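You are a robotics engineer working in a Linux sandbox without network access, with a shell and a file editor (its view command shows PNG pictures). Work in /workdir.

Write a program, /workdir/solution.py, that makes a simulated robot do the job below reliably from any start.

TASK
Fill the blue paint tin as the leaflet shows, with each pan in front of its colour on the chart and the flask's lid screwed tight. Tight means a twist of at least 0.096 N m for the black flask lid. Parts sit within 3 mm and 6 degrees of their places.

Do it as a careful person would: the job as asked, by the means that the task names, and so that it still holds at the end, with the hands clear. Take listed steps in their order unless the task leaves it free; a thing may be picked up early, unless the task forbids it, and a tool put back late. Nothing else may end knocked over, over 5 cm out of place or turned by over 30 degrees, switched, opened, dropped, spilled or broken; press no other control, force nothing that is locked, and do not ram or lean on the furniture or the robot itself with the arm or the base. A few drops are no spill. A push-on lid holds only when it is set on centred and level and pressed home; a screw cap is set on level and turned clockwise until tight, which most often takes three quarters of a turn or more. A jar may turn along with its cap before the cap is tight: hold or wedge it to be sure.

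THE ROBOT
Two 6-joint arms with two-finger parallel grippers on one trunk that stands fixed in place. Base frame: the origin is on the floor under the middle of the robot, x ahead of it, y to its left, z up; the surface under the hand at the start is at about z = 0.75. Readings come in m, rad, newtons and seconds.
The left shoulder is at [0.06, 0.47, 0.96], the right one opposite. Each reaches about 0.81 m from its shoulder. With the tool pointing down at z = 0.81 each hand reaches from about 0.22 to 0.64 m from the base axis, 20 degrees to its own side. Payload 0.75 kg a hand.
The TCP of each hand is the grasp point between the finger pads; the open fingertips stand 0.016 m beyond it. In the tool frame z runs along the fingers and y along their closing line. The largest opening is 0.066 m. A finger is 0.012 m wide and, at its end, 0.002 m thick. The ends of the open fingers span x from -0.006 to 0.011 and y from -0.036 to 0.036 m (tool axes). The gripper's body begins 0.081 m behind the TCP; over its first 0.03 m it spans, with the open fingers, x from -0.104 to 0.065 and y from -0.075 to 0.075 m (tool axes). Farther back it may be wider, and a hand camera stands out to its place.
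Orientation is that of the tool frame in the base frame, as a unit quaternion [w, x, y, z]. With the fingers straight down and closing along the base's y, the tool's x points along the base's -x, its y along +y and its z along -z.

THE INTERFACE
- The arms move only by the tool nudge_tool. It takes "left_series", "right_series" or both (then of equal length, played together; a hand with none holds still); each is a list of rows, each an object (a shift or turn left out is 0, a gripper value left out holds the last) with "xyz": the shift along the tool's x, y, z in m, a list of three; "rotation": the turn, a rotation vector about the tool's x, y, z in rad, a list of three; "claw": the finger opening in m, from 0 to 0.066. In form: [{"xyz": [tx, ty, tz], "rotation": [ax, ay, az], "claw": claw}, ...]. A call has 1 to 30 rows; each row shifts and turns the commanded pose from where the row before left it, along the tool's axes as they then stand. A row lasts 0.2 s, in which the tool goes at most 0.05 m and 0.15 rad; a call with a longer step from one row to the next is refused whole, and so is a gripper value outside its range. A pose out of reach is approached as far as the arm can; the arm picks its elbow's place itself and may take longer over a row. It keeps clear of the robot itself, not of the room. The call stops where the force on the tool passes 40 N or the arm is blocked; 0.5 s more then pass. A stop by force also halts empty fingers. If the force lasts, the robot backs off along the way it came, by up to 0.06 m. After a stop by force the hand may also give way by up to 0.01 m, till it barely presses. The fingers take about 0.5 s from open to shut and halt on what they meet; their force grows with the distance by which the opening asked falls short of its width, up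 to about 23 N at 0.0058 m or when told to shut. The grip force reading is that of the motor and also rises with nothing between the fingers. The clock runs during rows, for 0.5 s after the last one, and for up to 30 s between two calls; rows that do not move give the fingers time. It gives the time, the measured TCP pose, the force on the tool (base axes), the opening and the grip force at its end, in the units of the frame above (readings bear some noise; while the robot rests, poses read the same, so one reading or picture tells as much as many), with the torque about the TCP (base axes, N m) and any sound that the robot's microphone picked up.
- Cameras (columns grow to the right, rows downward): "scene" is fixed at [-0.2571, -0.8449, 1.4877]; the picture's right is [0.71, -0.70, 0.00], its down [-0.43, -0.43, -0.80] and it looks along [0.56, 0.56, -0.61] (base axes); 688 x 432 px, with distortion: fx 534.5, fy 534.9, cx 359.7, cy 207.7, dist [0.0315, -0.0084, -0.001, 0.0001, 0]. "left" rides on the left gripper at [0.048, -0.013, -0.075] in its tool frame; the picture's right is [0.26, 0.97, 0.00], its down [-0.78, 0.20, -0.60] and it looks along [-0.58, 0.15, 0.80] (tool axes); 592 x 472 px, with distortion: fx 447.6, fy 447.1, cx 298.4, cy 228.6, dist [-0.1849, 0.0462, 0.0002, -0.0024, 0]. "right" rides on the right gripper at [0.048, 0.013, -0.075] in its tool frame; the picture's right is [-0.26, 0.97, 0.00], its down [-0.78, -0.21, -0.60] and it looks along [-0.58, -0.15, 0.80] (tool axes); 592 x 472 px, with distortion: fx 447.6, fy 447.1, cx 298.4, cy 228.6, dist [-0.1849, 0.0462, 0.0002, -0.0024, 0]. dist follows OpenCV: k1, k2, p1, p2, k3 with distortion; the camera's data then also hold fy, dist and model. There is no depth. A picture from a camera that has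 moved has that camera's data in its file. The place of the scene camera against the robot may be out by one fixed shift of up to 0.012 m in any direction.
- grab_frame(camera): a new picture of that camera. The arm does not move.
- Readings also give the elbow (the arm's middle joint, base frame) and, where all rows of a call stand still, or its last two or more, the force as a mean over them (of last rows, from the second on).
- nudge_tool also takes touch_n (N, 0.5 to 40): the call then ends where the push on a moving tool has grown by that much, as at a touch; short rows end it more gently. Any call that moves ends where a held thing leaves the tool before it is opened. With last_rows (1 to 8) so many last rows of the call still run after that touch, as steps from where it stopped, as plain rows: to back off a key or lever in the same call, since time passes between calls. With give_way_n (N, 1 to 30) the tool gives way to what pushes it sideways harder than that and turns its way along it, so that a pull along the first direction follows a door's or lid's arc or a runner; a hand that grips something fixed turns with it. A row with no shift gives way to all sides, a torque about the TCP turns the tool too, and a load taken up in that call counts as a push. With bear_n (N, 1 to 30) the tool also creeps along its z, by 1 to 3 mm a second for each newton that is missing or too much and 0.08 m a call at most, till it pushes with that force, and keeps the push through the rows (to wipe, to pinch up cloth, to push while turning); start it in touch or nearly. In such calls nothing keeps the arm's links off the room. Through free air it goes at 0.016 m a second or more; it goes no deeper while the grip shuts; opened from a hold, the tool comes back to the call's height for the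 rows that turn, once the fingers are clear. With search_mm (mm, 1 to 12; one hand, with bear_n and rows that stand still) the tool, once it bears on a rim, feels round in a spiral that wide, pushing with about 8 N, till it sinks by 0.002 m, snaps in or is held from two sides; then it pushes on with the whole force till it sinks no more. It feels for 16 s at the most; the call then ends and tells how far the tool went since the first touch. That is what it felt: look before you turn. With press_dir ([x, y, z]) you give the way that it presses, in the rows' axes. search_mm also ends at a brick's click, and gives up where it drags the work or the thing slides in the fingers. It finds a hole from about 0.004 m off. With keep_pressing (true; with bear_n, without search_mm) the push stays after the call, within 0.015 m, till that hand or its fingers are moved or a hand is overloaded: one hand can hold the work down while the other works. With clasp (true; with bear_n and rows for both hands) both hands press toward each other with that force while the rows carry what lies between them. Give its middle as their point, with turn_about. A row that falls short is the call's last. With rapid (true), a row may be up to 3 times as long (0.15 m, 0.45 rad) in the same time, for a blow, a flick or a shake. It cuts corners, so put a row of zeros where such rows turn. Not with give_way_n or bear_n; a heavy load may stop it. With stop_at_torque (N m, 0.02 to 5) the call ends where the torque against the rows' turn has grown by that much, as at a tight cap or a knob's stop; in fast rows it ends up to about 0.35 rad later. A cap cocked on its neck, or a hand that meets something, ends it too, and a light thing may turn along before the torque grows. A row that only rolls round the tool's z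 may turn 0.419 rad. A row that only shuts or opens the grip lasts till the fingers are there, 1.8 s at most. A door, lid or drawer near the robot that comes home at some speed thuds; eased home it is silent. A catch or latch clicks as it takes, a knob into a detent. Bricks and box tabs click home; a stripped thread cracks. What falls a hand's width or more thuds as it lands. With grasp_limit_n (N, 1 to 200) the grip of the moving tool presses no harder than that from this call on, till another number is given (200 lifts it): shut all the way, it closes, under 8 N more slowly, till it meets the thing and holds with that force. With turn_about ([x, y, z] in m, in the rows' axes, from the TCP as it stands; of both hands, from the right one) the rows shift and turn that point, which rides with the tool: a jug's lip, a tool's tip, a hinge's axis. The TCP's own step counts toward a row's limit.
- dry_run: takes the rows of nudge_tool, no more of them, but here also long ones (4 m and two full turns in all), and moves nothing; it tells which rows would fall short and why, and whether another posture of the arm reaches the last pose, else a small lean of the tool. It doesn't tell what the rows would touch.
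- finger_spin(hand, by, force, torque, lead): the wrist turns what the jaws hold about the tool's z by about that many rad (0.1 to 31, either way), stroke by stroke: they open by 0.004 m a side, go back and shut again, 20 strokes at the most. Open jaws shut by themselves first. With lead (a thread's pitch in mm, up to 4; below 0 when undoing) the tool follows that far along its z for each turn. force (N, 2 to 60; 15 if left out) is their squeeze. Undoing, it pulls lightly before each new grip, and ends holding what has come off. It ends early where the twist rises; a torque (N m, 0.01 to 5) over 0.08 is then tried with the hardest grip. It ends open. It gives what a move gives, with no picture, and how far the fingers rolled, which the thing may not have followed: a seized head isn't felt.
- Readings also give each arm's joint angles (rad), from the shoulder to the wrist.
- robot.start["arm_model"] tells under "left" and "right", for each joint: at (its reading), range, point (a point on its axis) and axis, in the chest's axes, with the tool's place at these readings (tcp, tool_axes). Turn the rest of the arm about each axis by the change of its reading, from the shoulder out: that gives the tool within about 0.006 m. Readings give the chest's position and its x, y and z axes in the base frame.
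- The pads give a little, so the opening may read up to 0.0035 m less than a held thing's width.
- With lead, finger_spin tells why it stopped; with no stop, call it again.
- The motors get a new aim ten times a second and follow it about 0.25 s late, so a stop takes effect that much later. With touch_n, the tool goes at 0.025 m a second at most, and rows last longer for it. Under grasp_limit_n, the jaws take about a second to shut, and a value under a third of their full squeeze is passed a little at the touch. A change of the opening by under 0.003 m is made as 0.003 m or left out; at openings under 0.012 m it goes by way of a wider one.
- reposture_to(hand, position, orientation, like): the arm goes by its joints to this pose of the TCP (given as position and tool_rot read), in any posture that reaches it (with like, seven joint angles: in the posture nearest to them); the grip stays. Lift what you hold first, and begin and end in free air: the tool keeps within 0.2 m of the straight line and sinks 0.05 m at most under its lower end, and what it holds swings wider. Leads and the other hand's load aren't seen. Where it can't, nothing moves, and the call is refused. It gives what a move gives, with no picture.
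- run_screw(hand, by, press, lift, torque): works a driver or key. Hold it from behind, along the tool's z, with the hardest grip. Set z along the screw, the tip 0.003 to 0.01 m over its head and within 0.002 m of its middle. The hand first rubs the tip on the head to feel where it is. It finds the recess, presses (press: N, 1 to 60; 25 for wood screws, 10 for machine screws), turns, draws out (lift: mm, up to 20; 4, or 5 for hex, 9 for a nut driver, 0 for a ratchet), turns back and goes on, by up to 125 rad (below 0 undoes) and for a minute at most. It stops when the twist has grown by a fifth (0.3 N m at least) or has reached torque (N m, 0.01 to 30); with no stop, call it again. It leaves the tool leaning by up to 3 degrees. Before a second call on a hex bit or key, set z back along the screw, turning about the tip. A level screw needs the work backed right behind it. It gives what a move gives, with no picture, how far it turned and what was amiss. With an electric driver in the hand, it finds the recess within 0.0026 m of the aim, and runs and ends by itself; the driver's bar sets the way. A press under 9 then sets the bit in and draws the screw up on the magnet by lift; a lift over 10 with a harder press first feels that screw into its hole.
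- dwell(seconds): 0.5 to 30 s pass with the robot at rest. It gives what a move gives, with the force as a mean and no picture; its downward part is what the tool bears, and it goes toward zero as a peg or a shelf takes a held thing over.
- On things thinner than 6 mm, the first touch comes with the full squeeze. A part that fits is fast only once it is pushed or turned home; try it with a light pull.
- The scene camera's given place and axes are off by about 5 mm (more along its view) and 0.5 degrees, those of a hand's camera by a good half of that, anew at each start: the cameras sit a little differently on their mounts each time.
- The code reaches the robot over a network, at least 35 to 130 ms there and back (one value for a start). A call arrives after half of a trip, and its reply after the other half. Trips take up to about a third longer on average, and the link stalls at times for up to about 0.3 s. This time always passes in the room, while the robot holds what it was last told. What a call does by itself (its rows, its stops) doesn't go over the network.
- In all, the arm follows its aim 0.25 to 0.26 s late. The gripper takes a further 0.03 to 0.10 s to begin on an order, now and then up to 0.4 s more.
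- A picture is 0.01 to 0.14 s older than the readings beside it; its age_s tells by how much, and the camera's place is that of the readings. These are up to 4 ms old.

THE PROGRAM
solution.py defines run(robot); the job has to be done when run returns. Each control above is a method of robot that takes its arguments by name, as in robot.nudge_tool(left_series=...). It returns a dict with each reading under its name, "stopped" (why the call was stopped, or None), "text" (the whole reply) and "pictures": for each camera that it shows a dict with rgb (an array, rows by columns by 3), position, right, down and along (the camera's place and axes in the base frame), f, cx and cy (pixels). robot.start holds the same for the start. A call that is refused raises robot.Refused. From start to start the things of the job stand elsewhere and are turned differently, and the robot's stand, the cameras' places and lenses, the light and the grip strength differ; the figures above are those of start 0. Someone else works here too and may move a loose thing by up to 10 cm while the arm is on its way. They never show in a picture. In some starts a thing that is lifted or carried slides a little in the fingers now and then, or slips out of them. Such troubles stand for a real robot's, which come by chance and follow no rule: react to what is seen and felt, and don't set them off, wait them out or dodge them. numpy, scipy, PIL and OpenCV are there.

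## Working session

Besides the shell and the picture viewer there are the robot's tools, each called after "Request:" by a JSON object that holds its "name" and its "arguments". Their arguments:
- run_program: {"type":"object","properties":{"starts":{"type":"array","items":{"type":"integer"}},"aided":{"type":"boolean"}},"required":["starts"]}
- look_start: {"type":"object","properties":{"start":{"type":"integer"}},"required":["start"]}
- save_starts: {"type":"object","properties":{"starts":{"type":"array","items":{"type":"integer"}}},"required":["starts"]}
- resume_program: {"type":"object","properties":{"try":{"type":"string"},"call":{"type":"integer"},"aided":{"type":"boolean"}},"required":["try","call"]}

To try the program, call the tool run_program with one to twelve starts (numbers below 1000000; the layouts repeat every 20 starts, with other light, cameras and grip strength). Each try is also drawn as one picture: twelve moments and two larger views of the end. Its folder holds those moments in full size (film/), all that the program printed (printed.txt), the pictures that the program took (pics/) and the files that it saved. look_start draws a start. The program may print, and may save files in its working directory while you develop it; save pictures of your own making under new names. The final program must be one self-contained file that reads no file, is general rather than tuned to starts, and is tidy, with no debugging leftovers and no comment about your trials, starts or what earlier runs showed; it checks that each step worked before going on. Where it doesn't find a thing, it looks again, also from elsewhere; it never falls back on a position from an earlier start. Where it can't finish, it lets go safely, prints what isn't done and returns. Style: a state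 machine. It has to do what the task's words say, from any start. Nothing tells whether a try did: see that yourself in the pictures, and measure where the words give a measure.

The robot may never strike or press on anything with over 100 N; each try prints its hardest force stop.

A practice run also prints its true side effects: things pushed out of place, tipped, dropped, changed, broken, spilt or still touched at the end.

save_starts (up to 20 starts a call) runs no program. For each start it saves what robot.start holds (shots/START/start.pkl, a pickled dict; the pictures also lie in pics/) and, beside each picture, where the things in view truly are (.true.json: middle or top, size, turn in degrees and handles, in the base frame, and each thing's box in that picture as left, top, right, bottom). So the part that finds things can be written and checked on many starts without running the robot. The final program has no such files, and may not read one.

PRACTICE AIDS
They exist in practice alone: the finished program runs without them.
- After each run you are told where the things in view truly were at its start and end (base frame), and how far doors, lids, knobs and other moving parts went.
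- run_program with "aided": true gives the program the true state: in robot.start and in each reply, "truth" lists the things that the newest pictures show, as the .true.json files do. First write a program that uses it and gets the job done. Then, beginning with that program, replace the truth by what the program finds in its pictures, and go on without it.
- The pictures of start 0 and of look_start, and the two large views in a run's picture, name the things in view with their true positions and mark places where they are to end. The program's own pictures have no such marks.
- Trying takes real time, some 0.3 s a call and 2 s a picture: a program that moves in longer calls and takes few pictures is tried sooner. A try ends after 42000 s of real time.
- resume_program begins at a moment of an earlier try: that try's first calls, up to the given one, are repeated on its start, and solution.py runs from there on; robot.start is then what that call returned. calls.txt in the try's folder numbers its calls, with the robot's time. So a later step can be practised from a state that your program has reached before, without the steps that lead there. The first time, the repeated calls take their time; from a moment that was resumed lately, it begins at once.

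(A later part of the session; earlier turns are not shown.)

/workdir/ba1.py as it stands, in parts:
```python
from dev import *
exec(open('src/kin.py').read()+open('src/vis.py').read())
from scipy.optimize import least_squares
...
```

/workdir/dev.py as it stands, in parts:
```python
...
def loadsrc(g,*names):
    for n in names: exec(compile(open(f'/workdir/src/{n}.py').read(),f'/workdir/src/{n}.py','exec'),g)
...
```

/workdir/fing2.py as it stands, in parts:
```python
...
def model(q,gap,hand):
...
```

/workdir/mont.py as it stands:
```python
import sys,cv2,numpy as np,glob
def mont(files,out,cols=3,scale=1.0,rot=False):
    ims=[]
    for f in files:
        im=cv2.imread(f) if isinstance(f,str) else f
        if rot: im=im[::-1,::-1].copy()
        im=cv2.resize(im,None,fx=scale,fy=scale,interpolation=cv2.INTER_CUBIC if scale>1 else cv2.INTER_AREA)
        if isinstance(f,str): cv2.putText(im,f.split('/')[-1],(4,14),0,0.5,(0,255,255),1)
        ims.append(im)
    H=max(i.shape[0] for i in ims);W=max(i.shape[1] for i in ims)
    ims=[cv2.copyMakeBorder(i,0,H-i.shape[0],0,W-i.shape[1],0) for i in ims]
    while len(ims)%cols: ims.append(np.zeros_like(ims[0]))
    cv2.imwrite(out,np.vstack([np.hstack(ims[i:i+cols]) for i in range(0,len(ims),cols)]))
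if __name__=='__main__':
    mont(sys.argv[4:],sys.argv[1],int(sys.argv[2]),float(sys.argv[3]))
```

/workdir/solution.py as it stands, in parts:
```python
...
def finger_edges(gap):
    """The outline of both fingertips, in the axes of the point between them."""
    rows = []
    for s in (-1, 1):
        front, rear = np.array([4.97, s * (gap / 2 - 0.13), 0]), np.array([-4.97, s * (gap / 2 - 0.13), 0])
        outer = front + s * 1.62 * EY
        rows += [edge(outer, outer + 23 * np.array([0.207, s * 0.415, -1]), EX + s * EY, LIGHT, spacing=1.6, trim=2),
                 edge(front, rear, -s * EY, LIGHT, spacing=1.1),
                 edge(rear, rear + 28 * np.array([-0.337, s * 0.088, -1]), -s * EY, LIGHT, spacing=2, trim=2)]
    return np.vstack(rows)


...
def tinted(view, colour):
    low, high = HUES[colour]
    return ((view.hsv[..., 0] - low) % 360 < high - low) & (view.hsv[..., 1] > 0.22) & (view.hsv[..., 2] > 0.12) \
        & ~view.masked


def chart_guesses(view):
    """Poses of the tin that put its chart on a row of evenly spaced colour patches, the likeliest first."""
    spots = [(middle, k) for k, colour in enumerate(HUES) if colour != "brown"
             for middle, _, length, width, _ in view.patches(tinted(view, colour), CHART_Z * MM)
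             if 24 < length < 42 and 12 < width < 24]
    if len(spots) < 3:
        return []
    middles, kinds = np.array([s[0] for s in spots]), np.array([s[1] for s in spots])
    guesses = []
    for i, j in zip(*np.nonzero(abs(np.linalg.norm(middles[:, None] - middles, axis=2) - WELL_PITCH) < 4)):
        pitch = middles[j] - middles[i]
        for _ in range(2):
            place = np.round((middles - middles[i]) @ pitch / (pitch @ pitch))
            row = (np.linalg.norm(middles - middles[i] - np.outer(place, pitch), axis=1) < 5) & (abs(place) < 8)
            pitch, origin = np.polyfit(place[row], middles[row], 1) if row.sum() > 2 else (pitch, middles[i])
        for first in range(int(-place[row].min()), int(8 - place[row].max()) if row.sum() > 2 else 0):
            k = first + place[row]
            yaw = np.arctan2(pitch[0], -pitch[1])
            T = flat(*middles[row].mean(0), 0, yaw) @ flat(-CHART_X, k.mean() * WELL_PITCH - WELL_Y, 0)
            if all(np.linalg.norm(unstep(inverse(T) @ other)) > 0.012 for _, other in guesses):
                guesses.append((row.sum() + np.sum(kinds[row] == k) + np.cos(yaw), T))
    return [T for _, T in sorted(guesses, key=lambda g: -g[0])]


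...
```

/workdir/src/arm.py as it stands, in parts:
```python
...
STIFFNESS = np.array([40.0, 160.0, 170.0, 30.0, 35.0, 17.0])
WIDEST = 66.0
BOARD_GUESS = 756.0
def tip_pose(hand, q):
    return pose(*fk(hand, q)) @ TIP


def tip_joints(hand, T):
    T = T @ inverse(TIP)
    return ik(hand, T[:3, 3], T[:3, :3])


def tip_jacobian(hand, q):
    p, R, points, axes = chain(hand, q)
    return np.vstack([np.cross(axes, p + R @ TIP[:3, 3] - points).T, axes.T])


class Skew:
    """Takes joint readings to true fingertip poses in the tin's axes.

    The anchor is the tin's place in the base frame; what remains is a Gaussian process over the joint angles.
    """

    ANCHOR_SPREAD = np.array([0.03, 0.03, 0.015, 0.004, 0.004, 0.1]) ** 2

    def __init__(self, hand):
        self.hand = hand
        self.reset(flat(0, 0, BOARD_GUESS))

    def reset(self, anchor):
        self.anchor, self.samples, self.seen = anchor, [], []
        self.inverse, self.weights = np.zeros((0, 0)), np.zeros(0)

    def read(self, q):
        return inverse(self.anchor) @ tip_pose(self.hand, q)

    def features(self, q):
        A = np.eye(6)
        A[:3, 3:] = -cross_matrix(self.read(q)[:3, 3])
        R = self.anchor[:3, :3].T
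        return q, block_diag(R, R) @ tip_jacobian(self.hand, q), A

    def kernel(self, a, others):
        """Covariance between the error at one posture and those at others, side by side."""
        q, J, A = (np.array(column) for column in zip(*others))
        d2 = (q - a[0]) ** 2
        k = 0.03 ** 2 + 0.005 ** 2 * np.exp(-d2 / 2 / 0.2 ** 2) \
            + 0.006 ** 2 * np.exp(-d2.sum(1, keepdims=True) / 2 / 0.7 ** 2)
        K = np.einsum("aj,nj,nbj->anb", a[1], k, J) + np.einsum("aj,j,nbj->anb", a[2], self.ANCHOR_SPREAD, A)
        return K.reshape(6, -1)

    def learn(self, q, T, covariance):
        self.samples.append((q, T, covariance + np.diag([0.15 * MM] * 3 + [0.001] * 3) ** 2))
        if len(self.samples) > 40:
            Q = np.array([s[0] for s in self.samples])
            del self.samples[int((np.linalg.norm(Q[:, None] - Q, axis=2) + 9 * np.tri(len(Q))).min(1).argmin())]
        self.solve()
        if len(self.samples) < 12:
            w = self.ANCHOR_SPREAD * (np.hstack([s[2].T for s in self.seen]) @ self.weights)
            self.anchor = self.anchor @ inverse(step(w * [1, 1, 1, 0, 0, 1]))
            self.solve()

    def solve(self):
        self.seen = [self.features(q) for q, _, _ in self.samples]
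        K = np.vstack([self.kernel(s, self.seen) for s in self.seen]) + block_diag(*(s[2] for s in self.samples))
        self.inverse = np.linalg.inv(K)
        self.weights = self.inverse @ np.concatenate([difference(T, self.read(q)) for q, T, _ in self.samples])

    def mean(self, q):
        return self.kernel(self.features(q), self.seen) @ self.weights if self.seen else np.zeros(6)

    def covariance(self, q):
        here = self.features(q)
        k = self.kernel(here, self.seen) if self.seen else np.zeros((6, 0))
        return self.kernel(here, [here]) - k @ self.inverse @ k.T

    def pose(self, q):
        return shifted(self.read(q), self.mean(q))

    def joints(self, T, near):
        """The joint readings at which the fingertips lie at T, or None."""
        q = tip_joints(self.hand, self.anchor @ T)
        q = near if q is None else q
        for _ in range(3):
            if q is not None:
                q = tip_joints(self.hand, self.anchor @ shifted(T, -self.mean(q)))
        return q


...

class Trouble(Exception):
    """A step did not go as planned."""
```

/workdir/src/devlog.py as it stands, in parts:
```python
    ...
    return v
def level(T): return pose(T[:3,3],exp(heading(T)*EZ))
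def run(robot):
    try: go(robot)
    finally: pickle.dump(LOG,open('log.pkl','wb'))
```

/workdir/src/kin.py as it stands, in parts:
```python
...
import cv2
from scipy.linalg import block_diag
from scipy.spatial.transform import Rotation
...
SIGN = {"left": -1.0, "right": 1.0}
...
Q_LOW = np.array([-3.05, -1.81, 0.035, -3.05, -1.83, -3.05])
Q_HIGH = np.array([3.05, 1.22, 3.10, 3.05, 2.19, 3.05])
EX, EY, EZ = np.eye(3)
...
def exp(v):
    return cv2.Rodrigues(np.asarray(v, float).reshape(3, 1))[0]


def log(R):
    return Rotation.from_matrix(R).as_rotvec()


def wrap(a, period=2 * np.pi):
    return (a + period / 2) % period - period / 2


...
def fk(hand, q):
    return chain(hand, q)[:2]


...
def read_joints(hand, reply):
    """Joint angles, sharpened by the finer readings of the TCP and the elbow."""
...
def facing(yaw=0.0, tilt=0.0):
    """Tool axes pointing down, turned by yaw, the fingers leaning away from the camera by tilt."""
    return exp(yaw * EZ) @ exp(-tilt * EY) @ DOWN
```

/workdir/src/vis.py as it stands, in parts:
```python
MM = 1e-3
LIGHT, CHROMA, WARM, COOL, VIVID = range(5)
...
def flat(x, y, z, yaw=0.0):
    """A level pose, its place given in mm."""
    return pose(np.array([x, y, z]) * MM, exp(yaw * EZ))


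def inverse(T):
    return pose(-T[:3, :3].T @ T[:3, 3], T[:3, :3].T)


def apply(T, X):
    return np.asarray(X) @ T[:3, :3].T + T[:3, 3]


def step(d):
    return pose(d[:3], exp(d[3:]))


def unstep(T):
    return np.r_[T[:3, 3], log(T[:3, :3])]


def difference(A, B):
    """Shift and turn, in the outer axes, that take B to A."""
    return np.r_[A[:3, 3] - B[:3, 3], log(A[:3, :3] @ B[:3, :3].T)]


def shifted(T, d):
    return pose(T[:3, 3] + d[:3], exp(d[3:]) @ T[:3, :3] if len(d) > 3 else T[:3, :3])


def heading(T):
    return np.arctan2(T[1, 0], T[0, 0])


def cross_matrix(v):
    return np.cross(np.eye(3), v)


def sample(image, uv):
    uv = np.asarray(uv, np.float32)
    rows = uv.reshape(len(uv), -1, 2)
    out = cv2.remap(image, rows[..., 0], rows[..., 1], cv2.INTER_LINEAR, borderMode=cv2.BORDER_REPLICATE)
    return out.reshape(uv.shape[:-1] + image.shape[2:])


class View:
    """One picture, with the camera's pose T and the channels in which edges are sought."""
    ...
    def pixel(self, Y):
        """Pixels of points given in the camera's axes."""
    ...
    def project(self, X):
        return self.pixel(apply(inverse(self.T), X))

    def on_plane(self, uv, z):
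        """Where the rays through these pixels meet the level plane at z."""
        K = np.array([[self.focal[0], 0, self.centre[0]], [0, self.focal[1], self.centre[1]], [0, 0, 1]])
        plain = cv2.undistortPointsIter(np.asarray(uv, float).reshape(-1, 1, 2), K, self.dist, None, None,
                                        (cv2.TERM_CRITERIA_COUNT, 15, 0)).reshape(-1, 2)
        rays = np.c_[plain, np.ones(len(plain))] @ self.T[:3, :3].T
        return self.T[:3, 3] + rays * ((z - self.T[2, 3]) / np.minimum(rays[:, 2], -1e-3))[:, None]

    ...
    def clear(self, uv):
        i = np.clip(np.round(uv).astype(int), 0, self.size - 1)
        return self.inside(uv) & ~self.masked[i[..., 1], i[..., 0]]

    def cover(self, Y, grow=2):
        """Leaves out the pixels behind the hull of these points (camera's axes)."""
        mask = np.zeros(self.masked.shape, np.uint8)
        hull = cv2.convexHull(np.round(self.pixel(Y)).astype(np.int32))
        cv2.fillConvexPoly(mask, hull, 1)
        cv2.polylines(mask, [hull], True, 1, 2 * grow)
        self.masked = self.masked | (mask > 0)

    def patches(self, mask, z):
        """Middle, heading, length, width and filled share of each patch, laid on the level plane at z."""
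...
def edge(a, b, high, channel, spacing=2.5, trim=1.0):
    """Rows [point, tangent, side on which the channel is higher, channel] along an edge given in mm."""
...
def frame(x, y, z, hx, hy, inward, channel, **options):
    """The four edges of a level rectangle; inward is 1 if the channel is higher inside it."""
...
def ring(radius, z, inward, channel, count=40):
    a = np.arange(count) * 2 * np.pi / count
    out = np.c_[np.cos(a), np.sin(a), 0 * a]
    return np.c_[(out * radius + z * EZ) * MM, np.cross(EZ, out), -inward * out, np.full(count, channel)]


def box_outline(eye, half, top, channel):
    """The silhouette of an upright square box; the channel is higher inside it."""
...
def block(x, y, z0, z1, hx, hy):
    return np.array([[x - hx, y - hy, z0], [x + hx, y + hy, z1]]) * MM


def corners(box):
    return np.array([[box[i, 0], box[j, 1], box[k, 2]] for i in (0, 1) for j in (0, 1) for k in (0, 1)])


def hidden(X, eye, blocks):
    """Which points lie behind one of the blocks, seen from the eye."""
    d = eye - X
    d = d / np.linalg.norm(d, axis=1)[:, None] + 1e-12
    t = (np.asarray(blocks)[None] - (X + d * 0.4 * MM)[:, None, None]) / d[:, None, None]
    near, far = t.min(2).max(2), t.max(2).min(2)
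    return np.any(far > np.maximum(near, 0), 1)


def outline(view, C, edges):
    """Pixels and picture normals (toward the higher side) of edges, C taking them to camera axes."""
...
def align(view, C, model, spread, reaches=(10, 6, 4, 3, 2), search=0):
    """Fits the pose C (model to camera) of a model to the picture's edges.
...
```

View /workdir/v/a.png

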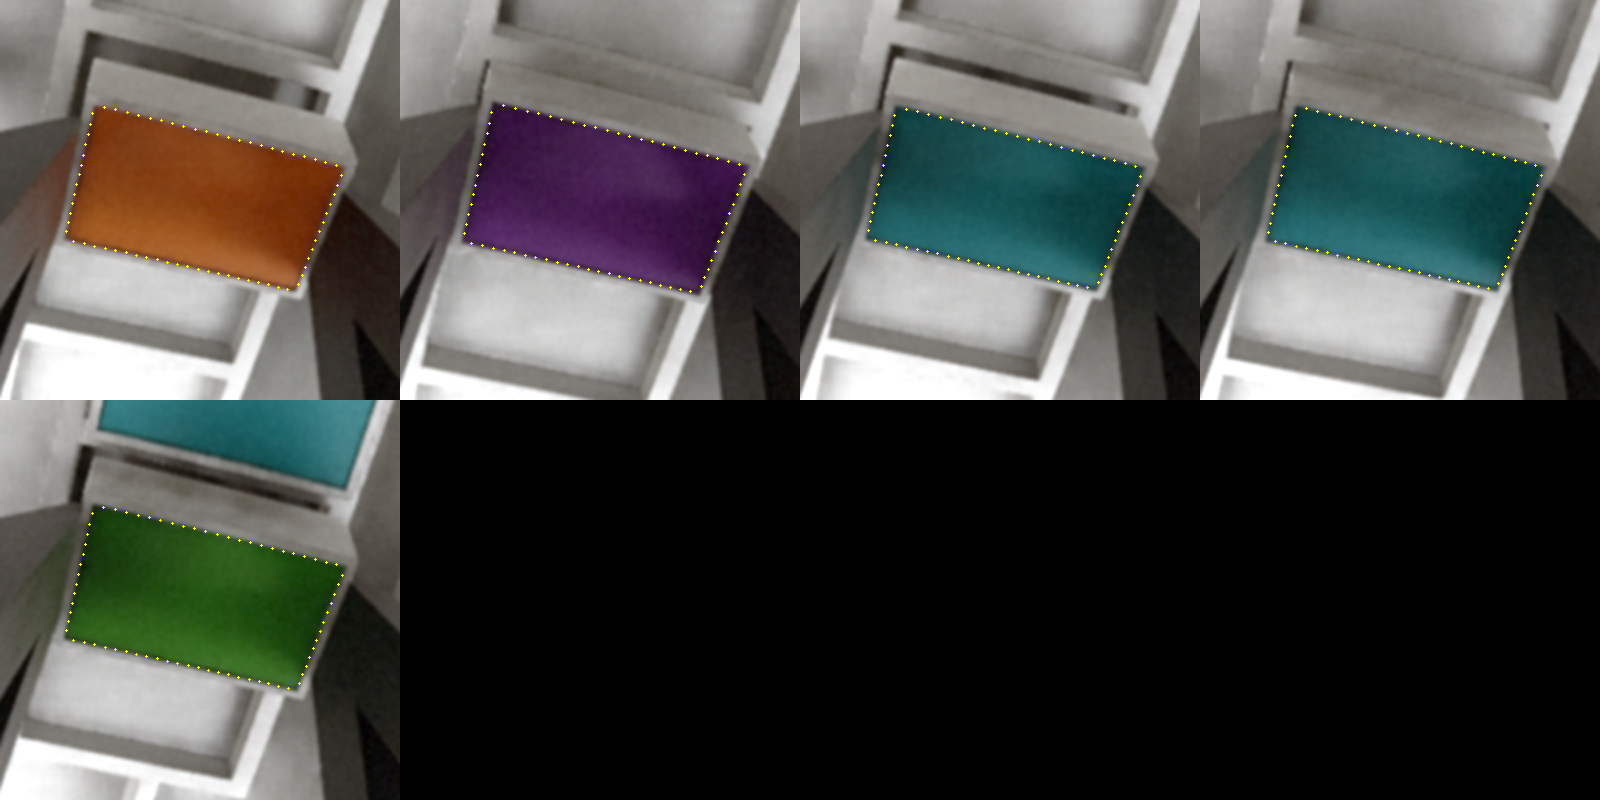

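```bash
cd /workdir && mkdir -p old && cp -r src old/src_v0 && python3 - <<'E'
s=open('src/vis.py').read()
s=s.replace('''def cross_matrix(v):''','''def level(T):
    return pose(T[:3, 3], exp(heading(T) * EZ))


def raised(T, mm):
    return shifted(T, EZ * mm * MM)


def cross_matrix(v):''')
s=s.replace('''def hidden(X''','''def distance(X, box):
    """The least distance from the points to the box."""
    return np.linalg.norm(np.maximum(np.maximum(box[0] - X, X - box[1]), 0), axis=1).min()


def hidden(X''')
s=s.replace('''    def cover(self''','''    def tinted(self, hues, vivid=0.22):
        hue, saturation, value = np.moveaxis(self.hsv, 2, 0)
        return ((hue - hues[0]) % 360 < hues[1] - hues[0]) & (saturation > vivid) & (value > 0.12) & ~self.masked

    def standing_out(self, image, width):
        """By how much each pixel exceeds its surroundings, for spots up to so many mm wide."""
        pixels = int(width * MM * self.focal[0] / max(self.T[2, 3] - 0.03, 0.05))
        kernel = np.ones((pixels | 1, pixels | 1), np.uint8)
        soft = cv2.GaussianBlur(image, (0, 0), 1.5)
        ground = cv2.erode(np.where(self.masked, 9, cv2.medianBlur(soft, 5)).astype(np.float32), kernel)
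        return (soft - cv2.dilate(np.where(ground > 8, -9, ground).astype(np.float32), kernel)) * ~self.masked

    def cover(self''')
open('src/vis.py','w').write(s)
E
cat > src/model.py <<'E'


# Shapes, in mm. The tin's axes: x toward its open lid, the origin on the board under its middle.
HUES = {"yellow": (38, 60), "orange": (12, 36), "red": (-16, 9), "purple": (258, 305),
        "blue": (214, 245), "teal": (165, 196), "green": (80, 135), "brown": (8, 36)}
WELL_X, WELL_YS, WELL_PITCH = 15.0, 100.0 - 22.6 * np.arange(8), 22.6
WELL_TOP, WELL_FLOOR = 21.5, 17.0
BAY_Y, BAY_TOP, BAY_FLOOR = -92.8, 16.5, 4.5
CLIP_X, CLIP_YS, CLIP_TOP, CLIP_SEAT = -25.0, (-15.1, 74.8), 25.4, 20.0
CHART_X, CHART_Z, RIM_TOP = 104.0, 4.8, 24.55
TIN_BOX = block(CHART_X / 2, 0, 0, RIM_TOP, CHART_X / 2 + 51, 117)
BOARD_BOX = block(53, 0, -6, 0, 113, 310)


def tin_edges():
    rows = [frame(WELL_X, WELL_YS.mean(), WELL_TOP, 18.25, 91.85, 1, LIGHT, spacing=4),
            frame(0, BAY_Y, BAY_TOP, 18.35, 18.35, -1, LIGHT, spacing=3),
            frame(0, BAY_Y, BAY_TOP, 21.2, 21.2, 1, LIGHT, spacing=3),
            frame(0, 0, RIM_TOP, 49.0, 115.0, 1, WARM, spacing=5, trim=8),
            frame(CHART_X, 0, RIM_TOP, 49.0, 115.0, 1, WARM, spacing=5, trim=8)]
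    for y in WELL_YS:
        rows.append(frame(WELL_X, y, WELL_TOP, 15.4, 9.9, -1, LIGHT, spacing=3.5, trim=1.5))
        for s in (-1, 1):
            rows.append(edge((CHART_X - 10, y + s * 8.75, CHART_Z), (CHART_X + 10, y + s * 8.75, CHART_Z),
                             -s * EY, CHROMA, spacing=3))
            rows.append(edge((CHART_X + s * 16.6, y - 1.8, CHART_Z), (CHART_X + s * 16.6, y + 1.8, CHART_Z),
                             -s * EX, CHROMA))
    for y in CLIP_YS:
        rows += [frame(CLIP_X + s * 6.7, y, CLIP_TOP, 1.5, 3.75, 1, LIGHT, spacing=1.8) for s in (-1, 1)]
    return np.vstack(rows)


def tin_blocks():
    blocks = [block(WELL_X, WELL_YS.mean(), 0, WELL_TOP - 0.1, 18.2, 91.8)]
    for s in (-1, 1):
        for x in (0, CHART_X):
            blocks += [block(x + s * 50, 0, 0, RIM_TOP - 0.1, 0.9, 115), block(x, s * 116, 0, RIM_TOP - 0.1, 49, 0.9)]
        blocks += [block(CLIP_X + s * 6.7, y, 0, CLIP_TOP - 0.1, 1.4, 3.7) for y in CLIP_YS]
    return blocks


TIN_EDGES, TIN_BLOCKS = tin_edges(), tin_blocks()


def tin_model(eye):
    return TIN_EDGES[~hidden(TIN_EDGES[:, :3], eye, TIN_BLOCKS)]


def finger_edges(gap):
    """The outline of both fingertips, in the axes of the point between them."""
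    rows = []
    for s in (-1, 1):
        front, rear = np.array([4.97, s * (gap / 2 - 0.13), 0]), np.array([-4.97, s * (gap / 2 - 0.13), 0])
        outer = front + s * 1.62 * EY
        rows += [edge(outer, outer + 23 * np.array([0.207, s * 0.415, -1]), EX + s * EY, LIGHT, spacing=1.6, trim=2),
                 edge(front, rear, -s * EY, LIGHT, spacing=1.1),
                 edge(rear, rear + 28 * np.array([-0.337, s * 0.088, -1]), -s * EY, LIGHT, spacing=2, trim=2)]
    return np.vstack(rows)


def finger_points(gap, side, backs):
    return np.array([(x, side * (gap / 2 + y), -back) for back in backs
                     for x in (5 + 0.21 * back, 0, -5 - 0.34 * back) for y in (0.07 * back, 1.7 + 0.43 * back)]) * MM


def finger_hulls(gap):
    hulls = []
    for s in (-1, 1):
        base = [(x, s * (gap / 2 + y), z) for x, z in ((-20, -75), (15, -54), (22, -60), (23, -66)) for y in (6, 60)]
        hulls += [finger_points(gap, s, (0, 72)), np.array(base) * MM]
    return hulls


HAND_POINTS = np.vstack([corners(block(-23.5, 0, -126, -96, 84.5, 75)), corners(block(0, 0, -240, -126, 40, 40))])


class Part:
    """A loose part of the job: its shape, how it is recognised, where it lies and where it belongs."""

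    rim = None

    def __init__(self, name, home):
        self.name, self.home = name, home
        self.pose, self.done, self.troubles = None, False, 0

    def confirmed(self, view, T):
        return True

    def fit(self, view, T, spread, search=0):
        """The pose near T at which the part's outline lies on the picture's edges, and the share matched."""
        fit = align(view, inverse(view.T) @ T, self.edges, spread, (8, 5, 3, 2, 2), search)
        T = view.T @ fit.C
        return (T, fit.share) if fit.share > self.share and fit.count >= 30 and self.confirmed(view, T) else None

    def nearest_turn(self, T, to):
        turned = [T @ flat(0, 0, 0, turn) for turn in self.turns]
        return min(turned, key=lambda U: abs(wrap(heading(U) - heading(to))))


class Pan(Part):
    box = block(0, 0, 0, 13, 15, 9.5)
    turns, grip_z, rest_z, rim, share = (0, np.pi), 7.0, 0.0, WELL_TOP, 0.75
    PAINT = frame(0, 0, 12.4, 13.7, 8.2, 1, VIVID, spacing=1.2)

    def __init__(self, colour, y):
        super().__init__(colour + " pan", flat(WELL_X, y, WELL_FLOOR))
        self.colour = colour

    def edges(self, eye):
        return self.PAINT

    def guesses(self, view, z):
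        return [flat(*middle, z, yaw + turn)
                for middle, yaw, length, width, _ in view.patches(view.tinted(HUES[self.colour]), (z + 12.4) * MM)
                if 15 < length < 34 and 9 < width < 21 for turn in (0, np.pi / 2)[:1 + (length < 21)]]

    def shade(self, view, T):
        """The paint's brightness against that of the pan's white rim."""
        inward = self.PAINT[:, None, 6:9] * MM
        rim = view.project(apply(T, self.PAINT[:, None, :3] - inward * np.array([0.3, 0.7, 1.1])[:, None]))
        paint = view.project(apply(T, self.PAINT[:, None, :3] + inward * 2.5))
        seen = view.clear(rim).all(1) & view.clear(paint).all(1)
        value = view.hsv[..., 2]
        return np.median(sample(value, paint)[seen, 0] / sample(value, rim)[seen].max(1)) if seen.any() else 0.8

    def confirmed(self, view, T):
        uv = view.project(apply(T, self.PAINT[:, :3] + self.PAINT[:, 6:9] * 3 * MM))
        uv = uv[view.clear(uv)]
        if not len(uv) or sample(view.tinted(HUES[self.colour], 0.15).astype(np.float32), uv).mean() < 0.6:
            return False
        return self.colour not in ("orange", "brown") or (self.shade(view, T) > 0.8) == (self.colour == "orange")


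class Brush(Part):
    box = block(0, 0, -4.5, 4.5, 4.5, 75)
    turns, grip_z, rest_z, share = (0,), -4.5, 14.6, 0.7
    FERRULE = -48.6

    def edges(self, eye):
        side = np.cross(EY, eye) / np.linalg.norm(np.cross(EY, eye))
        rows = [edge(s * 4.2 * side - 40 * EY, s * 4.2 * side + 40 * EY, -s * side, WARM, 2) for s in (-1, 1)]
        for angle in np.linspace(-0.8, 0.8, 12):
            out = np.cross(side, EY) * np.cos(angle) + side * np.sin(angle)
            rows.append([np.r_[(out * 3.9 + self.FERRULE * EY) * MM, np.cross(EY, out), EY, WARM]])
        return np.vstack(rows)

    def guesses(self, view, z):
        return [flat(*middle, z + self.rest_z, yaw + turn) @ flat(0, -length / 2 - self.FERRULE - 2, 0)
                for middle, yaw, length, width, _ in view.patches(view.tinted(HUES["red"], 0.4), (z + self.rest_z) * MM)
                if 35 < length < 150 and 5 < width < 14 for turn in (-np.pi / 2, np.pi / 2)]

    def confirmed(self, view, T):
        """The handle has to end in the grey ferrule, and that in the bristles."""
        uv = view.project(apply(T, np.outer([-42, -55.5, -66], EY * MM)))
        handle, ferrule, bristles = sample(view.channels[VIVID], uv)[:, 0]
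        return view.clear(uv).all() and min(handle, bristles) > max(ferrule + 0.08, 0.25)


class Flask(Part):
    box = block(0, 0, 0, 24.5, 18, 18)
    turns, grip_z, rest_z, rim, share = np.arange(4) * np.pi / 2, 15.5, 0.0, BAY_TOP, 0.6
    MOUTH = 36.5

    def edges(self, eye):
        return np.vstack([box_outline(eye, 17.8, 24.5, COOL), ring(7.43, self.MOUTH, -1, LIGHT)])

    def guesses(self, view, z):
        mask = (view.standing_out(view.channels[COOL], 70) > 0.09) & (view.hsv[..., 1] < 0.4)
        return [flat(*middle, z, yaw + turn) for middle, yaw, length, width, _ in view.patches(mask, (z + 16) * MM)
                if 30 < length < 75 and 22 < width < 55 for turn in (0, -0.5, 0.5)]


class Lid(Part):
    box = block(0, 0, 0, 14, 14, 14)
    turns, grip_z, rest_z, share = np.arange(24) * np.pi / 12, 5.0, 0.0, 0.7

    def edges(self, eye):
        top, foot = ring(13.65, 14.1, -1, LIGHT, 56), ring(13.65, 0, -1, LIGHT, 56)
        near = np.sum((eye - top[:, :3]) * top[:, 6:9], 1) > 0
        return np.vstack([top[~near], foot[near]])

    def guesses(self, view, z):
        darker = view.standing_out(-np.log(view.hsv[..., 2].clip(0) + 0.05), 50)
        return [flat(*middle, z) for least in (0.12, 0.35)
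                for middle, _, length, width, _ in view.patches((darker > least) & (view.hsv[..., 1] < 0.45), (z + 8) * MM)
                if 22 < length < 50 and 18 < width < 40]

    def confirmed(self, view, T):
        uv = view.project(apply(T, ring(9, 14.1, 1, LIGHT, 12)[:, :3]))
        _, saturation, value = np.median(sample(view.hsv, uv)[:, 0], 0)
        return value < 0.65 and saturation * value < 0.1
E
python3 - <<'E'
s=open('/workdir/src/arm.py').read()
a=s.index('class Skew:');b=s.index('class Trouble')
new='''class Skew:
    """Takes joint readings to true fingertip poses in the tin's axes.

    The anchor is the tin's place in the base frame; what remains is a Gaussian process over the joint angles.
    The tin is loose, so it is allowed to creep a little with each touch.
    """

    ANCHOR_SPREAD = np.array([0.03, 0.03, 0.015, 0.004, 0.004, 0.1]) ** 2
    CREEP = np.array([0.5 * MM, 0.5 * MM, 0, 0, 0, 0.004]) ** 2

    def __init__(self, hand):
        self.hand = hand
        self.anchor, self.samples, self.seen, self.touches = flat(0, 0, BOARD_GUESS), [], [], 0

    def read(self, q):
        return inverse(self.anchor) @ tip_pose(self.hand, q)

    def features(self, q, touches):
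        A = np.eye(6)
        A[:3, 3:] = -cross_matrix(self.read(q)[:3, 3])
        R = self.anchor[:3, :3].T
        return q, block_diag(R, R) @ tip_jacobian(self.hand, q), A, touches

    def kernel(self, a, others):
        """Covariance between the error at one posture and those at others, side by side."""
        q, J, A, touches = (np.array(column) for column in zip(*others))
        d2 = (q - a[0]) ** 2
        k = 0.03 ** 2 + 0.005 ** 2 * np.exp(-d2 / 2 / 0.2 ** 2) \\
            + 0.006 ** 2 * np.exp(-d2.sum(1, keepdims=True) / 2 / 0.7 ** 2)
        loose = self.ANCHOR_SPREAD + np.outer(np.minimum(touches, a[3]), self.CREEP)
        return (np.einsum("aj,nj,nbj->anb", a[1], k, J) + np.einsum("aj,nj,nbj->anb", a[2], loose, A)).reshape(6, -1)

    def learn(self, q, T, covariance):
        self.samples.append((q, T, covariance + np.diag([0.15 * MM] * 3 + [0.001] * 3) ** 2, self.touches))
        if len(self.samples) > 40:
            Q = np.array([s[0] for s in self.samples])
            del self.samples[int((np.linalg.norm(Q[:, None] - Q, axis=2) + 9 * np.tri(len(Q))).min(1).argmin())]
        self.solve()
        if len(self.samples) < 12:
            w = self.ANCHOR_SPREAD * (np.hstack([s[2].T for s in self.seen]) @ self.weights)
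            self.anchor = self.anchor @ inverse(step(w * [1, 1, 1, 0, 0, 1]))
            self.solve()

    def solve(self):
        self.seen = [self.features(s[0], s[3]) for s in self.samples]
        K = np.vstack([self.kernel(s, self.seen) for s in self.seen]) + block_diag(*(s[2] for s in self.samples))
        self.inverse = np.linalg.inv(K)
        self.weights = self.inverse @ np.concatenate([difference(s[1], self.read(s[0])) for s in self.samples])

    def rebase(self, change):
        """The tin has been moved: change takes poses in its old axes to its new ones."""
        self.anchor = self.anchor @ inverse(change)
        self.samples = [(q, change @ T, covariance, touches) for q, T, covariance, touches in self.samples]
        self.touches += 100
        if self.samples:
            self.solve()

    def mean(self, q):
        return self.kernel(self.features(q, self.touches), self.seen) @ self.weights if self.seen else np.zeros(6)

    def covariance(self, q):
        here = self.features(q, self.touches)
        k = self.kernel(here, self.seen) if self.seen else None
        return self.kernel(here, [here]) - (k @ self.inverse @ k.T if self.seen else 0)

    def pose(self, q):
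        return shifted(self.read(q), self.mean(q))

    def joints(self, T, near):
        """The joint readings at which the fingertips lie at T, or None."""
        q = tip_joints(self.hand, self.anchor @ T)
        q = near if q is None else q
        for _ in range(3):
            if q is not None:
                q = tip_joints(self.hand, self.anchor @ shifted(T, -self.mean(q)))
        return q


class Play:
    """Where the soft joints rest against their command: sag - way * friction, tracked by a Kalman filter."""

    SCATTER = np.array([0.5, 0.5, 0.5, 2.5, 2.5, 2.5]) * 1e-3

    def __init__(self):
        self.state = np.array([0.0, 9.0, -5.0, 3.0, 4.0, 0.0, 4.5, 12.5, 8.5, 2.0, 3.0, 5.0]) * 1e-3
        self.P = np.diag(np.r_[[0.005] * 6, 0.3 * self.state[6:]]) ** 2

    def lag(self, way):
        return self.state[:6] - way * self.state[6:]

    def forget(self, spread):
        self.P[:6, :6] += np.eye(6) * spread ** 2

    def learn(self, lag, way, travel, J):
        self.P += np.diag(np.repeat([0.3e-3 ** 2 + 0.006 ** 2 * travel, 0.1e-3 ** 2 + 0.0015 ** 2 * travel], 6))
        moved = np.abs(way) >= 1
        H = np.hstack([np.eye(6), -np.diag(way)])[moved]
        shake = np.linalg.inv(J)[:, :3] * 0.5 * MM
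        noise = (shake @ shake.T + np.diag(self.SCATTER ** 2))[moved][:, moved]
        gain = self.P @ H.T @ np.linalg.inv(H @ self.P @ H.T + noise)
        self.state += gain @ (lag[moved] - H @ self.state)
        self.P -= gain @ H @ self.P
        self.state[6:] = np.clip(self.state[6:], 0.0005, 0.03)


class Arm:
    """One arm. Its poses are those of the point between the fingertips, as they truly are, in the tin's axes."""

    def __init__(self, robot, hand):
        self.robot, self.hand, self.side = robot, hand, -SIGN[hand]
        self.skew, self.play = Skew(hand), Play()
        self.take(robot.start)
        self.command = pose(*fk(hand, self.q))
        self.mount = inverse(tip_pose(hand, self.q)) @ View(robot.start["pictures"][hand]).T
        self.parked = False

    def take(self, reply):
        self.reply = reply
        self.q = read_joints(self.hand, reply)
        self.gap = reply[self.hand + "_finger_gap"] / MM

    def pose(self):
        return self.skew.pose(self.q)

    def joints(self, T):
        return self.skew.joints(T, self.q)

    def strain(self, T):
        """What it costs the arm to hold this pose: more near full stretch, infinite out of reach."""
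        q = self.joints(T)
        if q is None or q[2] < 0.62 or np.any(q < Q_LOW + 0.1) or np.any(q > Q_HIGH - 0.1):
            return np.inf
        return (max(1.0 - q[2], 0) / 0.15) ** 2 + (max(abs(q[5]) - 2.2, 0) / 0.4) ** 2

    def send(self, aims, claw=None, rest=1, **options):
        """Commands these joint angles, one row each (more where a step is long)."""
        poses = []
        for q in aims:
            start, goal = poses[-1] if poses else self.command, pose(*fk(self.hand, q))
            d = difference(goal, start)
            n = int(max(np.linalg.norm(d[:3]) / 0.045, np.linalg.norm(d[3:]) / 0.14)) + 1
            poses += [shifted(start, d * (i + 1) / n) for i in range(n)]
        poses += [None] * rest
        while poses:
            rows = []
            for T in poses[:30]:
                d = np.zeros(6) if T is None else np.round(unstep(inverse(self.command) @ T), 4)
                self.command = self.command @ step(d)
                rows.append({"xyz": d[:3].tolist(), "rotation": d[3:].tolist()})
                if claw is not None:
                    rows[-1]["claw"] = round(min(claw, WIDEST) * MM, 4)
            del poses[:30]
            self.take(self.robot.nudge_tool(**{self.hand + "_series": rows}, **options))
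            if self.reply["stopped"]:
                self.command = pose(*fk(self.hand, self.q - self.play.lag(0)))
                self.play.forget(0.01)
                raise Trouble(f"the {self.hand} arm stopped: {self.reply['stopped']}")

    def path(self, q, goal, pace):
        """Joint angles along the straight way from q to the goal; the wrist rolls the way its range allows."""
        start, end = self.skew.pose(q), self.joints(goal)
        if end is None:
            raise Trouble(f"a pose is out of the {self.hand} arm's reach")
        roll = SIGN[self.hand] * (end[5] - q[5])
        d = difference(goal @ flat(0, 0, 0, -roll), start)
        n = int(max(np.linalg.norm(d[:3]) / (pace * MM), np.linalg.norm(difference(goal, start)[3:]) / 0.11,
                    abs(roll) / 0.13)) + 1
        between = (self.joints(shifted(start, d * i / n) @ flat(0, 0, 0, roll * i / n)) for i in range(1, n))
        return np.array([q] + [q for q in between if q is not None] + [end])

    def move(self, *goals, pace=25, forces=None, **options):
        """Goes straight from goal to goal, pace mm a row, with each joint's play taken up beforehand.

        With forces (N, one for each goal) the joints are also bent so far that the fingertips press there.
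        """
        q, way, bend, aims = self.q, np.zeros(6), np.zeros(6), []
        for i, goal in enumerate(goals):
            path = self.path(q, goal, pace)
            q, before = path[-1], bend
            if forces is not None:
                bend = self.skew.features(q, 0)[1][:3].T @ forces[i] / STIFFNESS
            ways = np.diff(path, axis=0) * (len(path) - 1) / 0.8e-3
            for k, (point, pull) in enumerate(zip(path, np.vstack([ways[:1], ways]))):
                way = np.where(np.abs(pull) >= 1, np.sign(pull), way if i else pull)
                aims.append(point + before + (bend - before) * k / (len(path) - 1) - self.play.lag(way))
        start = self.q
        self.send(aims, **options)
        if forces is None:
            self.play.learn(self.q - aims[-1], way, np.linalg.norm((q - start)[:5]), tip_jacobian(self.hand, q))

    def settle(self, goal, within=1.0, tries=3, **options):
        """Moves until the readings put the fingertips within so many mm of the goal."""
        for _ in range(tries):
            self.move(goal, **options)
            d = difference(goal, self.pose())
            if np.linalg.norm(d[:3]) < within * MM and np.linalg.norm(d[3:]) < within * 0.015:
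                break

    def travel(self, goal, height, **options):
        """Goes to the goal by a way on which the fingertips keep at least so many mm above the board."""
        lifted = [raised(T, height - T[2, 3] / MM) for T in (self.pose(), goal) if T[2, 3] < (height - 2) * MM]
        self.move(*lifted, goal, **options)

    def grip(self, gap, **options):
        """Sets the fingers' opening in mm, with the joints amid their play so that they keep still."""
        self.send([self.q - self.play.lag(0)], claw=gap, rest=3, **options)

    def picture(self):
        view = View(self.robot.grab_frame(camera=self.hand)["pictures"][self.hand])
        view.T = self.pose() @ self.mount
        for hull in finger_hulls(self.gap):
            view.cover(apply(inverse(self.mount), hull))
        return view

    def find_mount(self, view):
        """Finds the camera's true place on the gripper from the outline of the fingertips."""
        view.masked = np.zeros_like(view.masked)
        edges, C = finger_edges(self.gap), inverse(self.mount)
        dark = cv2.GaussianBlur(np.minimum(view.hsv[..., 2], 0.45), (0, 0), 1.5)
        shifts = np.stack(np.meshgrid(*[np.arange(-10, 11) * MM] * 3), -1).reshape(-1, 3)
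        n = outline(view, C, edges[::2])[1]
        uv = view.pixel(apply(C, edges[None, ::2, :3] + shifts[:, None]))
        score = np.tanh((sample(dark, uv + 4 * n) - sample(dark, uv - 4 * n)) / 0.15).sum(1)
        fit = align(view, C @ pose(shifts[score.argmax()]), lambda eye: edges, [0.003] * 3 + [0.004] * 3, (6, 4, 3, 2))
        if fit.share > 0.8:
            self.mount = inverse(fit.C)
        return fit.share > 0.8

    def viewpoint(self, target, yaw, away):
        """A pose from which the camera, so many mm away, has the target (mm) in the clear part of its picture."""
        for tilt in (-0.2, 0.0, 0.2, 0.4):
            camera = facing(yaw, tilt) @ self.mount[:3, :3]
            T = pose((np.array(target) - away * camera @ [0, -0.15, 1]) * MM, camera) @ inverse(self.mount)
            if self.strain(T) < 4:
                return T
        return None


'''
open('/workdir/src/arm.py','w').write(s[:a]+new+s[b:])
E
cat > src/find.py <<'E'


def chart_guesses(view):
    """Poses of the tin that put its chart on a row of evenly spaced colour patches, the likeliest first."""
    spots = [(middle, k) for k, colour in enumerate(HUES) if colour != "brown"
             for middle, _, length, width, _ in view.patches(view.tinted(HUES[colour]), CHART_Z * MM)
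             if 24 < length < 42 and 12 < width < 24]
    if len(spots) < 3:
        return []
    middles, kinds = np.array([s[0] for s in spots]), np.array([s[1] for s in spots])
    guesses = []
    for i, j in zip(*np.nonzero(abs(np.linalg.norm(middles[:, None] - middles, axis=2) - WELL_PITCH) < 4)):
        pitch = middles[j] - middles[i]
        for _ in range(2):
            place = np.round((middles - middles[i]) @ pitch / (pitch @ pitch))
            row = (np.linalg.norm(middles - middles[i] - np.outer(place, pitch), axis=1) < 5) & (abs(place) < 8)
            pitch = np.polyfit(place[row], middles[row], 1)[0] if row.sum() > 2 else pitch
        for first in range(int(-place[row].min()), int(8 - place[row].max()) if row.sum() > 2 else 0):
            k = (first + place[row]).astype(int)
            yaw = np.arctan2(pitch[0], -pitch[1])
            T = flat(*middles[row].mean(0), 0, yaw) @ flat(-CHART_X, -WELL_YS[k].mean(), 0)
            if all(np.linalg.norm(unstep(inverse(T) @ other)) > 0.012 for _, other in guesses):
                guesses.append((row.sum() + np.sum(kinds[row] == k) + np.cos(yaw), T))
    return [T for _, T in sorted(guesses, key=lambda g: -g[0])]


def find_tin(view):
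    """The tin's fit in the picture, with no earlier knowledge of its place."""
    for T in chart_guesses(view)[:6]:
        fit = align(view, inverse(view.T) @ T, tin_model, [0.02] * 3 + [0.07] * 3, (16, 12, 8, 6, 4, 3, 2))
        if fit.share > 0.6 and fit.count > 150:
            return fit
    return None


def follow_tin(arm, view):
    """The tin's fit near where the arm expects it."""
    B = np.eye(6)
    B[:3, 3:] = cross_matrix(arm.pose()[:3, 3])
    doubt = arm.skew.covariance(arm.q) * 4 + np.diag([0.7 * MM] * 3 + [0.004] * 3) ** 2
    blur = 450 * np.sqrt(np.trace(doubt[:3, :3]) / 0.15 ** 2 + np.trace(doubt[3:, 3:])) / 2
    fit = align(view, inverse(view.T), tin_model, B @ doubt @ B.T, search=int(min(blur + 8, 50)) * (blur > 7))
    return fit if fit.share > 0.6 and fit.count >= 40 else None


def read_chart(view):
    """The colours of the chart, in the order of the wells; None unless each is seen just once."""
    uv = view.project(np.array([[(CHART_X + dx, y, CHART_Z) for dx in range(-8, 9, 2)] for y in WELL_YS]) * MM)
    if view.clear(uv).sum(1).min() < 3:
        return None
    hue, _, value = np.array([np.median(sample(view.hsv, row[view.clear(row)])[:, 0], 0) for row in uv]).T
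    cost = np.array([np.abs(wrap(hue - np.mean(HUES[colour]), 360)) for colour in HUES])
    cost[list(HUES).index("brown")] += 40 * value / value.max()
    colours, wells = linear_sum_assignment(cost.T)[::-1]
    return [list(HUES)[k] for k in colours] if cost[colours, wells].max() < 55 else None


def find_part(view, part, heights):
    """Poses of the part in the picture, standing at one of these heights (mm); the best match first."""
    found = [part.fit(view, T, [0.006, 0.006, 0.004, 0.02, 0.02, 0.25], 10)
             for z in heights for T in part.guesses(view, z)]
    return [T for T, _ in sorted(filter(None, found), key=lambda f: -f[1])]
E
sed -i 's/^from scipy.linalg import block_diag/from scipy.linalg import block_diag\nfrom scipy.optimize import linear_sum_assignment/' src/kin.py
cat > t3.py <<'E'
from dev import *
import time
loadsrc(globals(),'kin','vis','model','arm','find')
np.set_printoptions(precision=1)
V=pickle.load(open('views9.pkl','rb'))
parts=[Pan(c,0) for c in HUES]+[Brush('brush',0),Flask('flask',0),Lid('lid',0)]
for n in V:
    if n[:3] in('069','072','074','076','078','116','118','120','123','125'): continue
    v=View(V[n]['pic']);v.T=V[n]['T']
    for h in finger_hulls(V[n]['gap']): v.cover(apply(inverse(V[n]['mount']),h))
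    t=time.time();print(n,read_chart(v))
    for p in parts:
        f=find_part(v,p,[0])
        if f: print('   ',p.name,[(T[:3,3]/MM,round(np.degrees(heading(T)))) for T in f[:3]],round(float(p.shade(v,f[0])),2) if hasattr(p,'shade') else '')
    print('   t',round(time.time()-t,2))
E
python3 t3.py
```

```text
067_left None
    yellow pan [(array([ 97.8, 100.9,   2.5]), 180)] 0.99
    red pan [(array([  41.5, -169. ,   -1.4]), 3)] 0.96
    blue pan [(array([ -19.2, -169.2,   -1.8]), 176)] 0.89
    teal pan [(array([97.6, -7.5, -1. ]), -180)] 0.71
    brown pan [(array([  41.9, -233.1,   -2.9]), 6), (array([100.7, -51.7,  -1.9]), 0)] 0.76
   t 0.52Traceback (most recent call last):
  File "/workdir/t3.py", line 11, in <module>
    t=time.time();print(n,read_chart(v))
                          ~~~~~~~~~~^^^
  File "/workdir/src/find.py", line 51, in read_chart
    hue, _, value = np.array([np.median(sample(view.hsv, row[view.clear(row)])[:, 0], 0) for row in uv]).T
    ^^^^^^^^^^^^^
ValueError: too many values to unpack (expected 3)
```

```bash
cd /workdir && python3 - <<'E'
s=open('src/find.py').read()
s=s.replace("row[view.clear(row)])[:, 0], 0)","row[view.clear(row)]), 0)")
open('src/find.py','w').write(s)
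s=open('src/model.py').read()
s=s.replace("sample(view.channels[VIVID], uv)[:, 0]","sample(view.channels[VIVID], uv)")
s=s.replace("np.median(sample(view.hsv, uv)[:, 0], 0)","np.median(sample(view.hsv, uv), 0)")
s=s.replace('''        uv = view.project(apply(T, self.PAINT[:, :3] + self.PAINT[:, 6:9] * 3 * MM))
        uv = uv[view.clear(uv)]
''','''        uv = view.project(apply(T, self.PAINT[:, :3] + self.PAINT[:, 6:9] * 3 * MM))
        behind = view.on_plane(uv, CHART_Z * MM).mean(0) / MM
        if np.hypot(behind[0] - CHART_X, behind[1] - self.home[1, 3] / MM) < 9:
            return False
        uv = uv[view.clear(uv)]
''')
open('src/model.py','w').write(s)
E
sed -i 's/Pan(c,0) for c in HUES/Pan(c,y) for c,y in zip(HUES,WELL_YS)/' t3.py; python3 t3.py
```

```text
067_left None
    red pan [(array([  41.5, -169. ,   -1.4]), 3)] 0.96
    blue pan [(array([ -19.2, -169.2,   -1.8]), 176)] 0.89
    brown pan [(array([  41.9, -233.1,   -2.9]), 6)] 0.76
   t 0.52
081_left None
    brush [(array([114.7, 207.8,  15.1]), 0)] 
   t 0.27
083_left None
    teal pan [(array([ 40.8, 224.9,  -0.7]), 8)] 0.75
    brush [(array([115. , 207. ,  13.5]), 0)] 
   t 0.32
085_left None
   t 0.2
088_left None
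    orange pan [(array([ 40.5, 165.8,   1.6]), 173)] 1.05
    teal pan [(array([ 40.9, 224.9,   0.4]), 8)] 0.65
   t 0.33
090_left None
    orange pan [(array([ 40.2, 166. ,   0.9]), 173)] 1.02
    purple pan [(array([-18.8, 224.9,  -0.1]), 180)] 0.7
    teal pan [(array([ 40.9, 224.8,  -0.2]), 8)] 0.77
    green pan [(array([-33.7, 145.8,  -1. ]), 148)] 0.76
   t 0.32
092_left ['yellow', 'orange', 'red', 'purple', 'blue', 'teal', 'green', 'brown']
    orange pan [(array([ 39.6, 165.6,   2.5]), 173)] 1.07
    teal pan [(array([ 41.6, 225.1,  -1.8]), 8)] 0.78
    green pan [(array([-34.2, 146.7,  -0.3]), 148)] 0.78
    brush [(array([113.7, 208.3,  16. ]), 1)] 
   t 0.6
096_right ['yellow', 'orange', 'red', 'purple', 'blue', 'teal', 'green', 'brown']
    red pan [(array([  41. , -165. ,    0.2]), 3)] 0.92
    purple pan [(array([-18.8, 228.3,   0.2]), -1)] 0.9
    brown pan [(array([115.1, 160.6,   0.6]), 88)] 0.66
    flask [(array([ 114.5, -175.7,    1.5]), 90)] 
   t 0.48
098_right ['yellow', 'orange', 'red', 'purple', 'blue', 'teal', 'green', 'brown']
    red pan [(array([  41.5, -164.9,    0.6]), 3)] 0.93
    flask [(array([ 114.8, -175.1,    0.2]), 90)] 
   t 0.4
100_right None
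   t 0.26
102_right None
    lid [(array([ 114.8, -244.7,   -0.6]), 0)] 
   t 0.17
105_right None
    lid [(array([ 114.1, -243.9,   -0.5]), 0)] 
   t 0.11
107_right None
    purple pan [(array([-19.3, 234.6,  -2.1]), 178)] 0.91
    teal pan [(array([ 41.1, 226.5,   0.2]), 11)] 0.96
   t 0.35
109_right None
    red pan [(array([  41. , -164.9,   -0.3]), 3)] 0.93
    blue pan [(array([ -19.2, -164.8,   -0.4]), 176)] 0.9
    brown pan [(array([  41.3, -225. ,   -1.5]), 6)] 0.64
   t 0.28
112_right None
    red pan [(array([  40.9, -165.1,    0.5]), 3)] 0.87
   t 0.21
114_right None
    orange pan [(array([ 41.4, 166.9,  -0.5]), 173)] 1.05
    purple pan [(array([-19.6, 233.1,  -3.1]), 179)] 0.83
    teal pan [(array([ 41.7, 230.7,  -2. ]), 10)] 0.89
    green pan [(array([-35.1, 152.8,  -3.2]), 147)] 0.9
    brush [(array([118.3, 213.8,  11.3]), -1)] 
   t 0.59
```

```bash
cd /workdir && cat > t4.py <<'E'
from dev import *
from mont import mont
loadsrc(globals(),'kin','vis','model','arm','find')
np.set_printoptions(precision=1)
V=pickle.load(open('views9.pkl','rb'))
ims=[];p=Flask('f',0)
for n in ('100_right','105_right','109_right'):
    v=View(V[n]['pic']);v.T=V[n]['T']
    for h in finger_hulls(V[n]['gap']): v.cover(apply(inverse(V[n]['mount']),h))
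    a=v.standing_out(v.channels[COOL],70);b=v.standing_out(-np.log(v.hsv[..., 2].clip(0) + 0.05), 50)
    ims+=[cv2.cvtColor(np.clip(x,0,255).astype(np.uint8),8) for x in (a*1000,(a>0.09)*255,b*500)]
    for T in p.guesses(v,0):
        f=align(v,inverse(v.T)@T,p.edges,[0.006, 0.006, 0.004, 0.02, 0.02, 0.25],(8,5,3,2,2),10);U=v.T@f.C
        print(n,T[:3,3]/MM,round(np.degrees(heading(T))),'->',U[:3,3]/MM,round(np.degrees(heading(U))),round(f.share,2))
mont(ims,'v/a.png',3,0.7)
E
python3 t4.py
```

```text
(no output)
```

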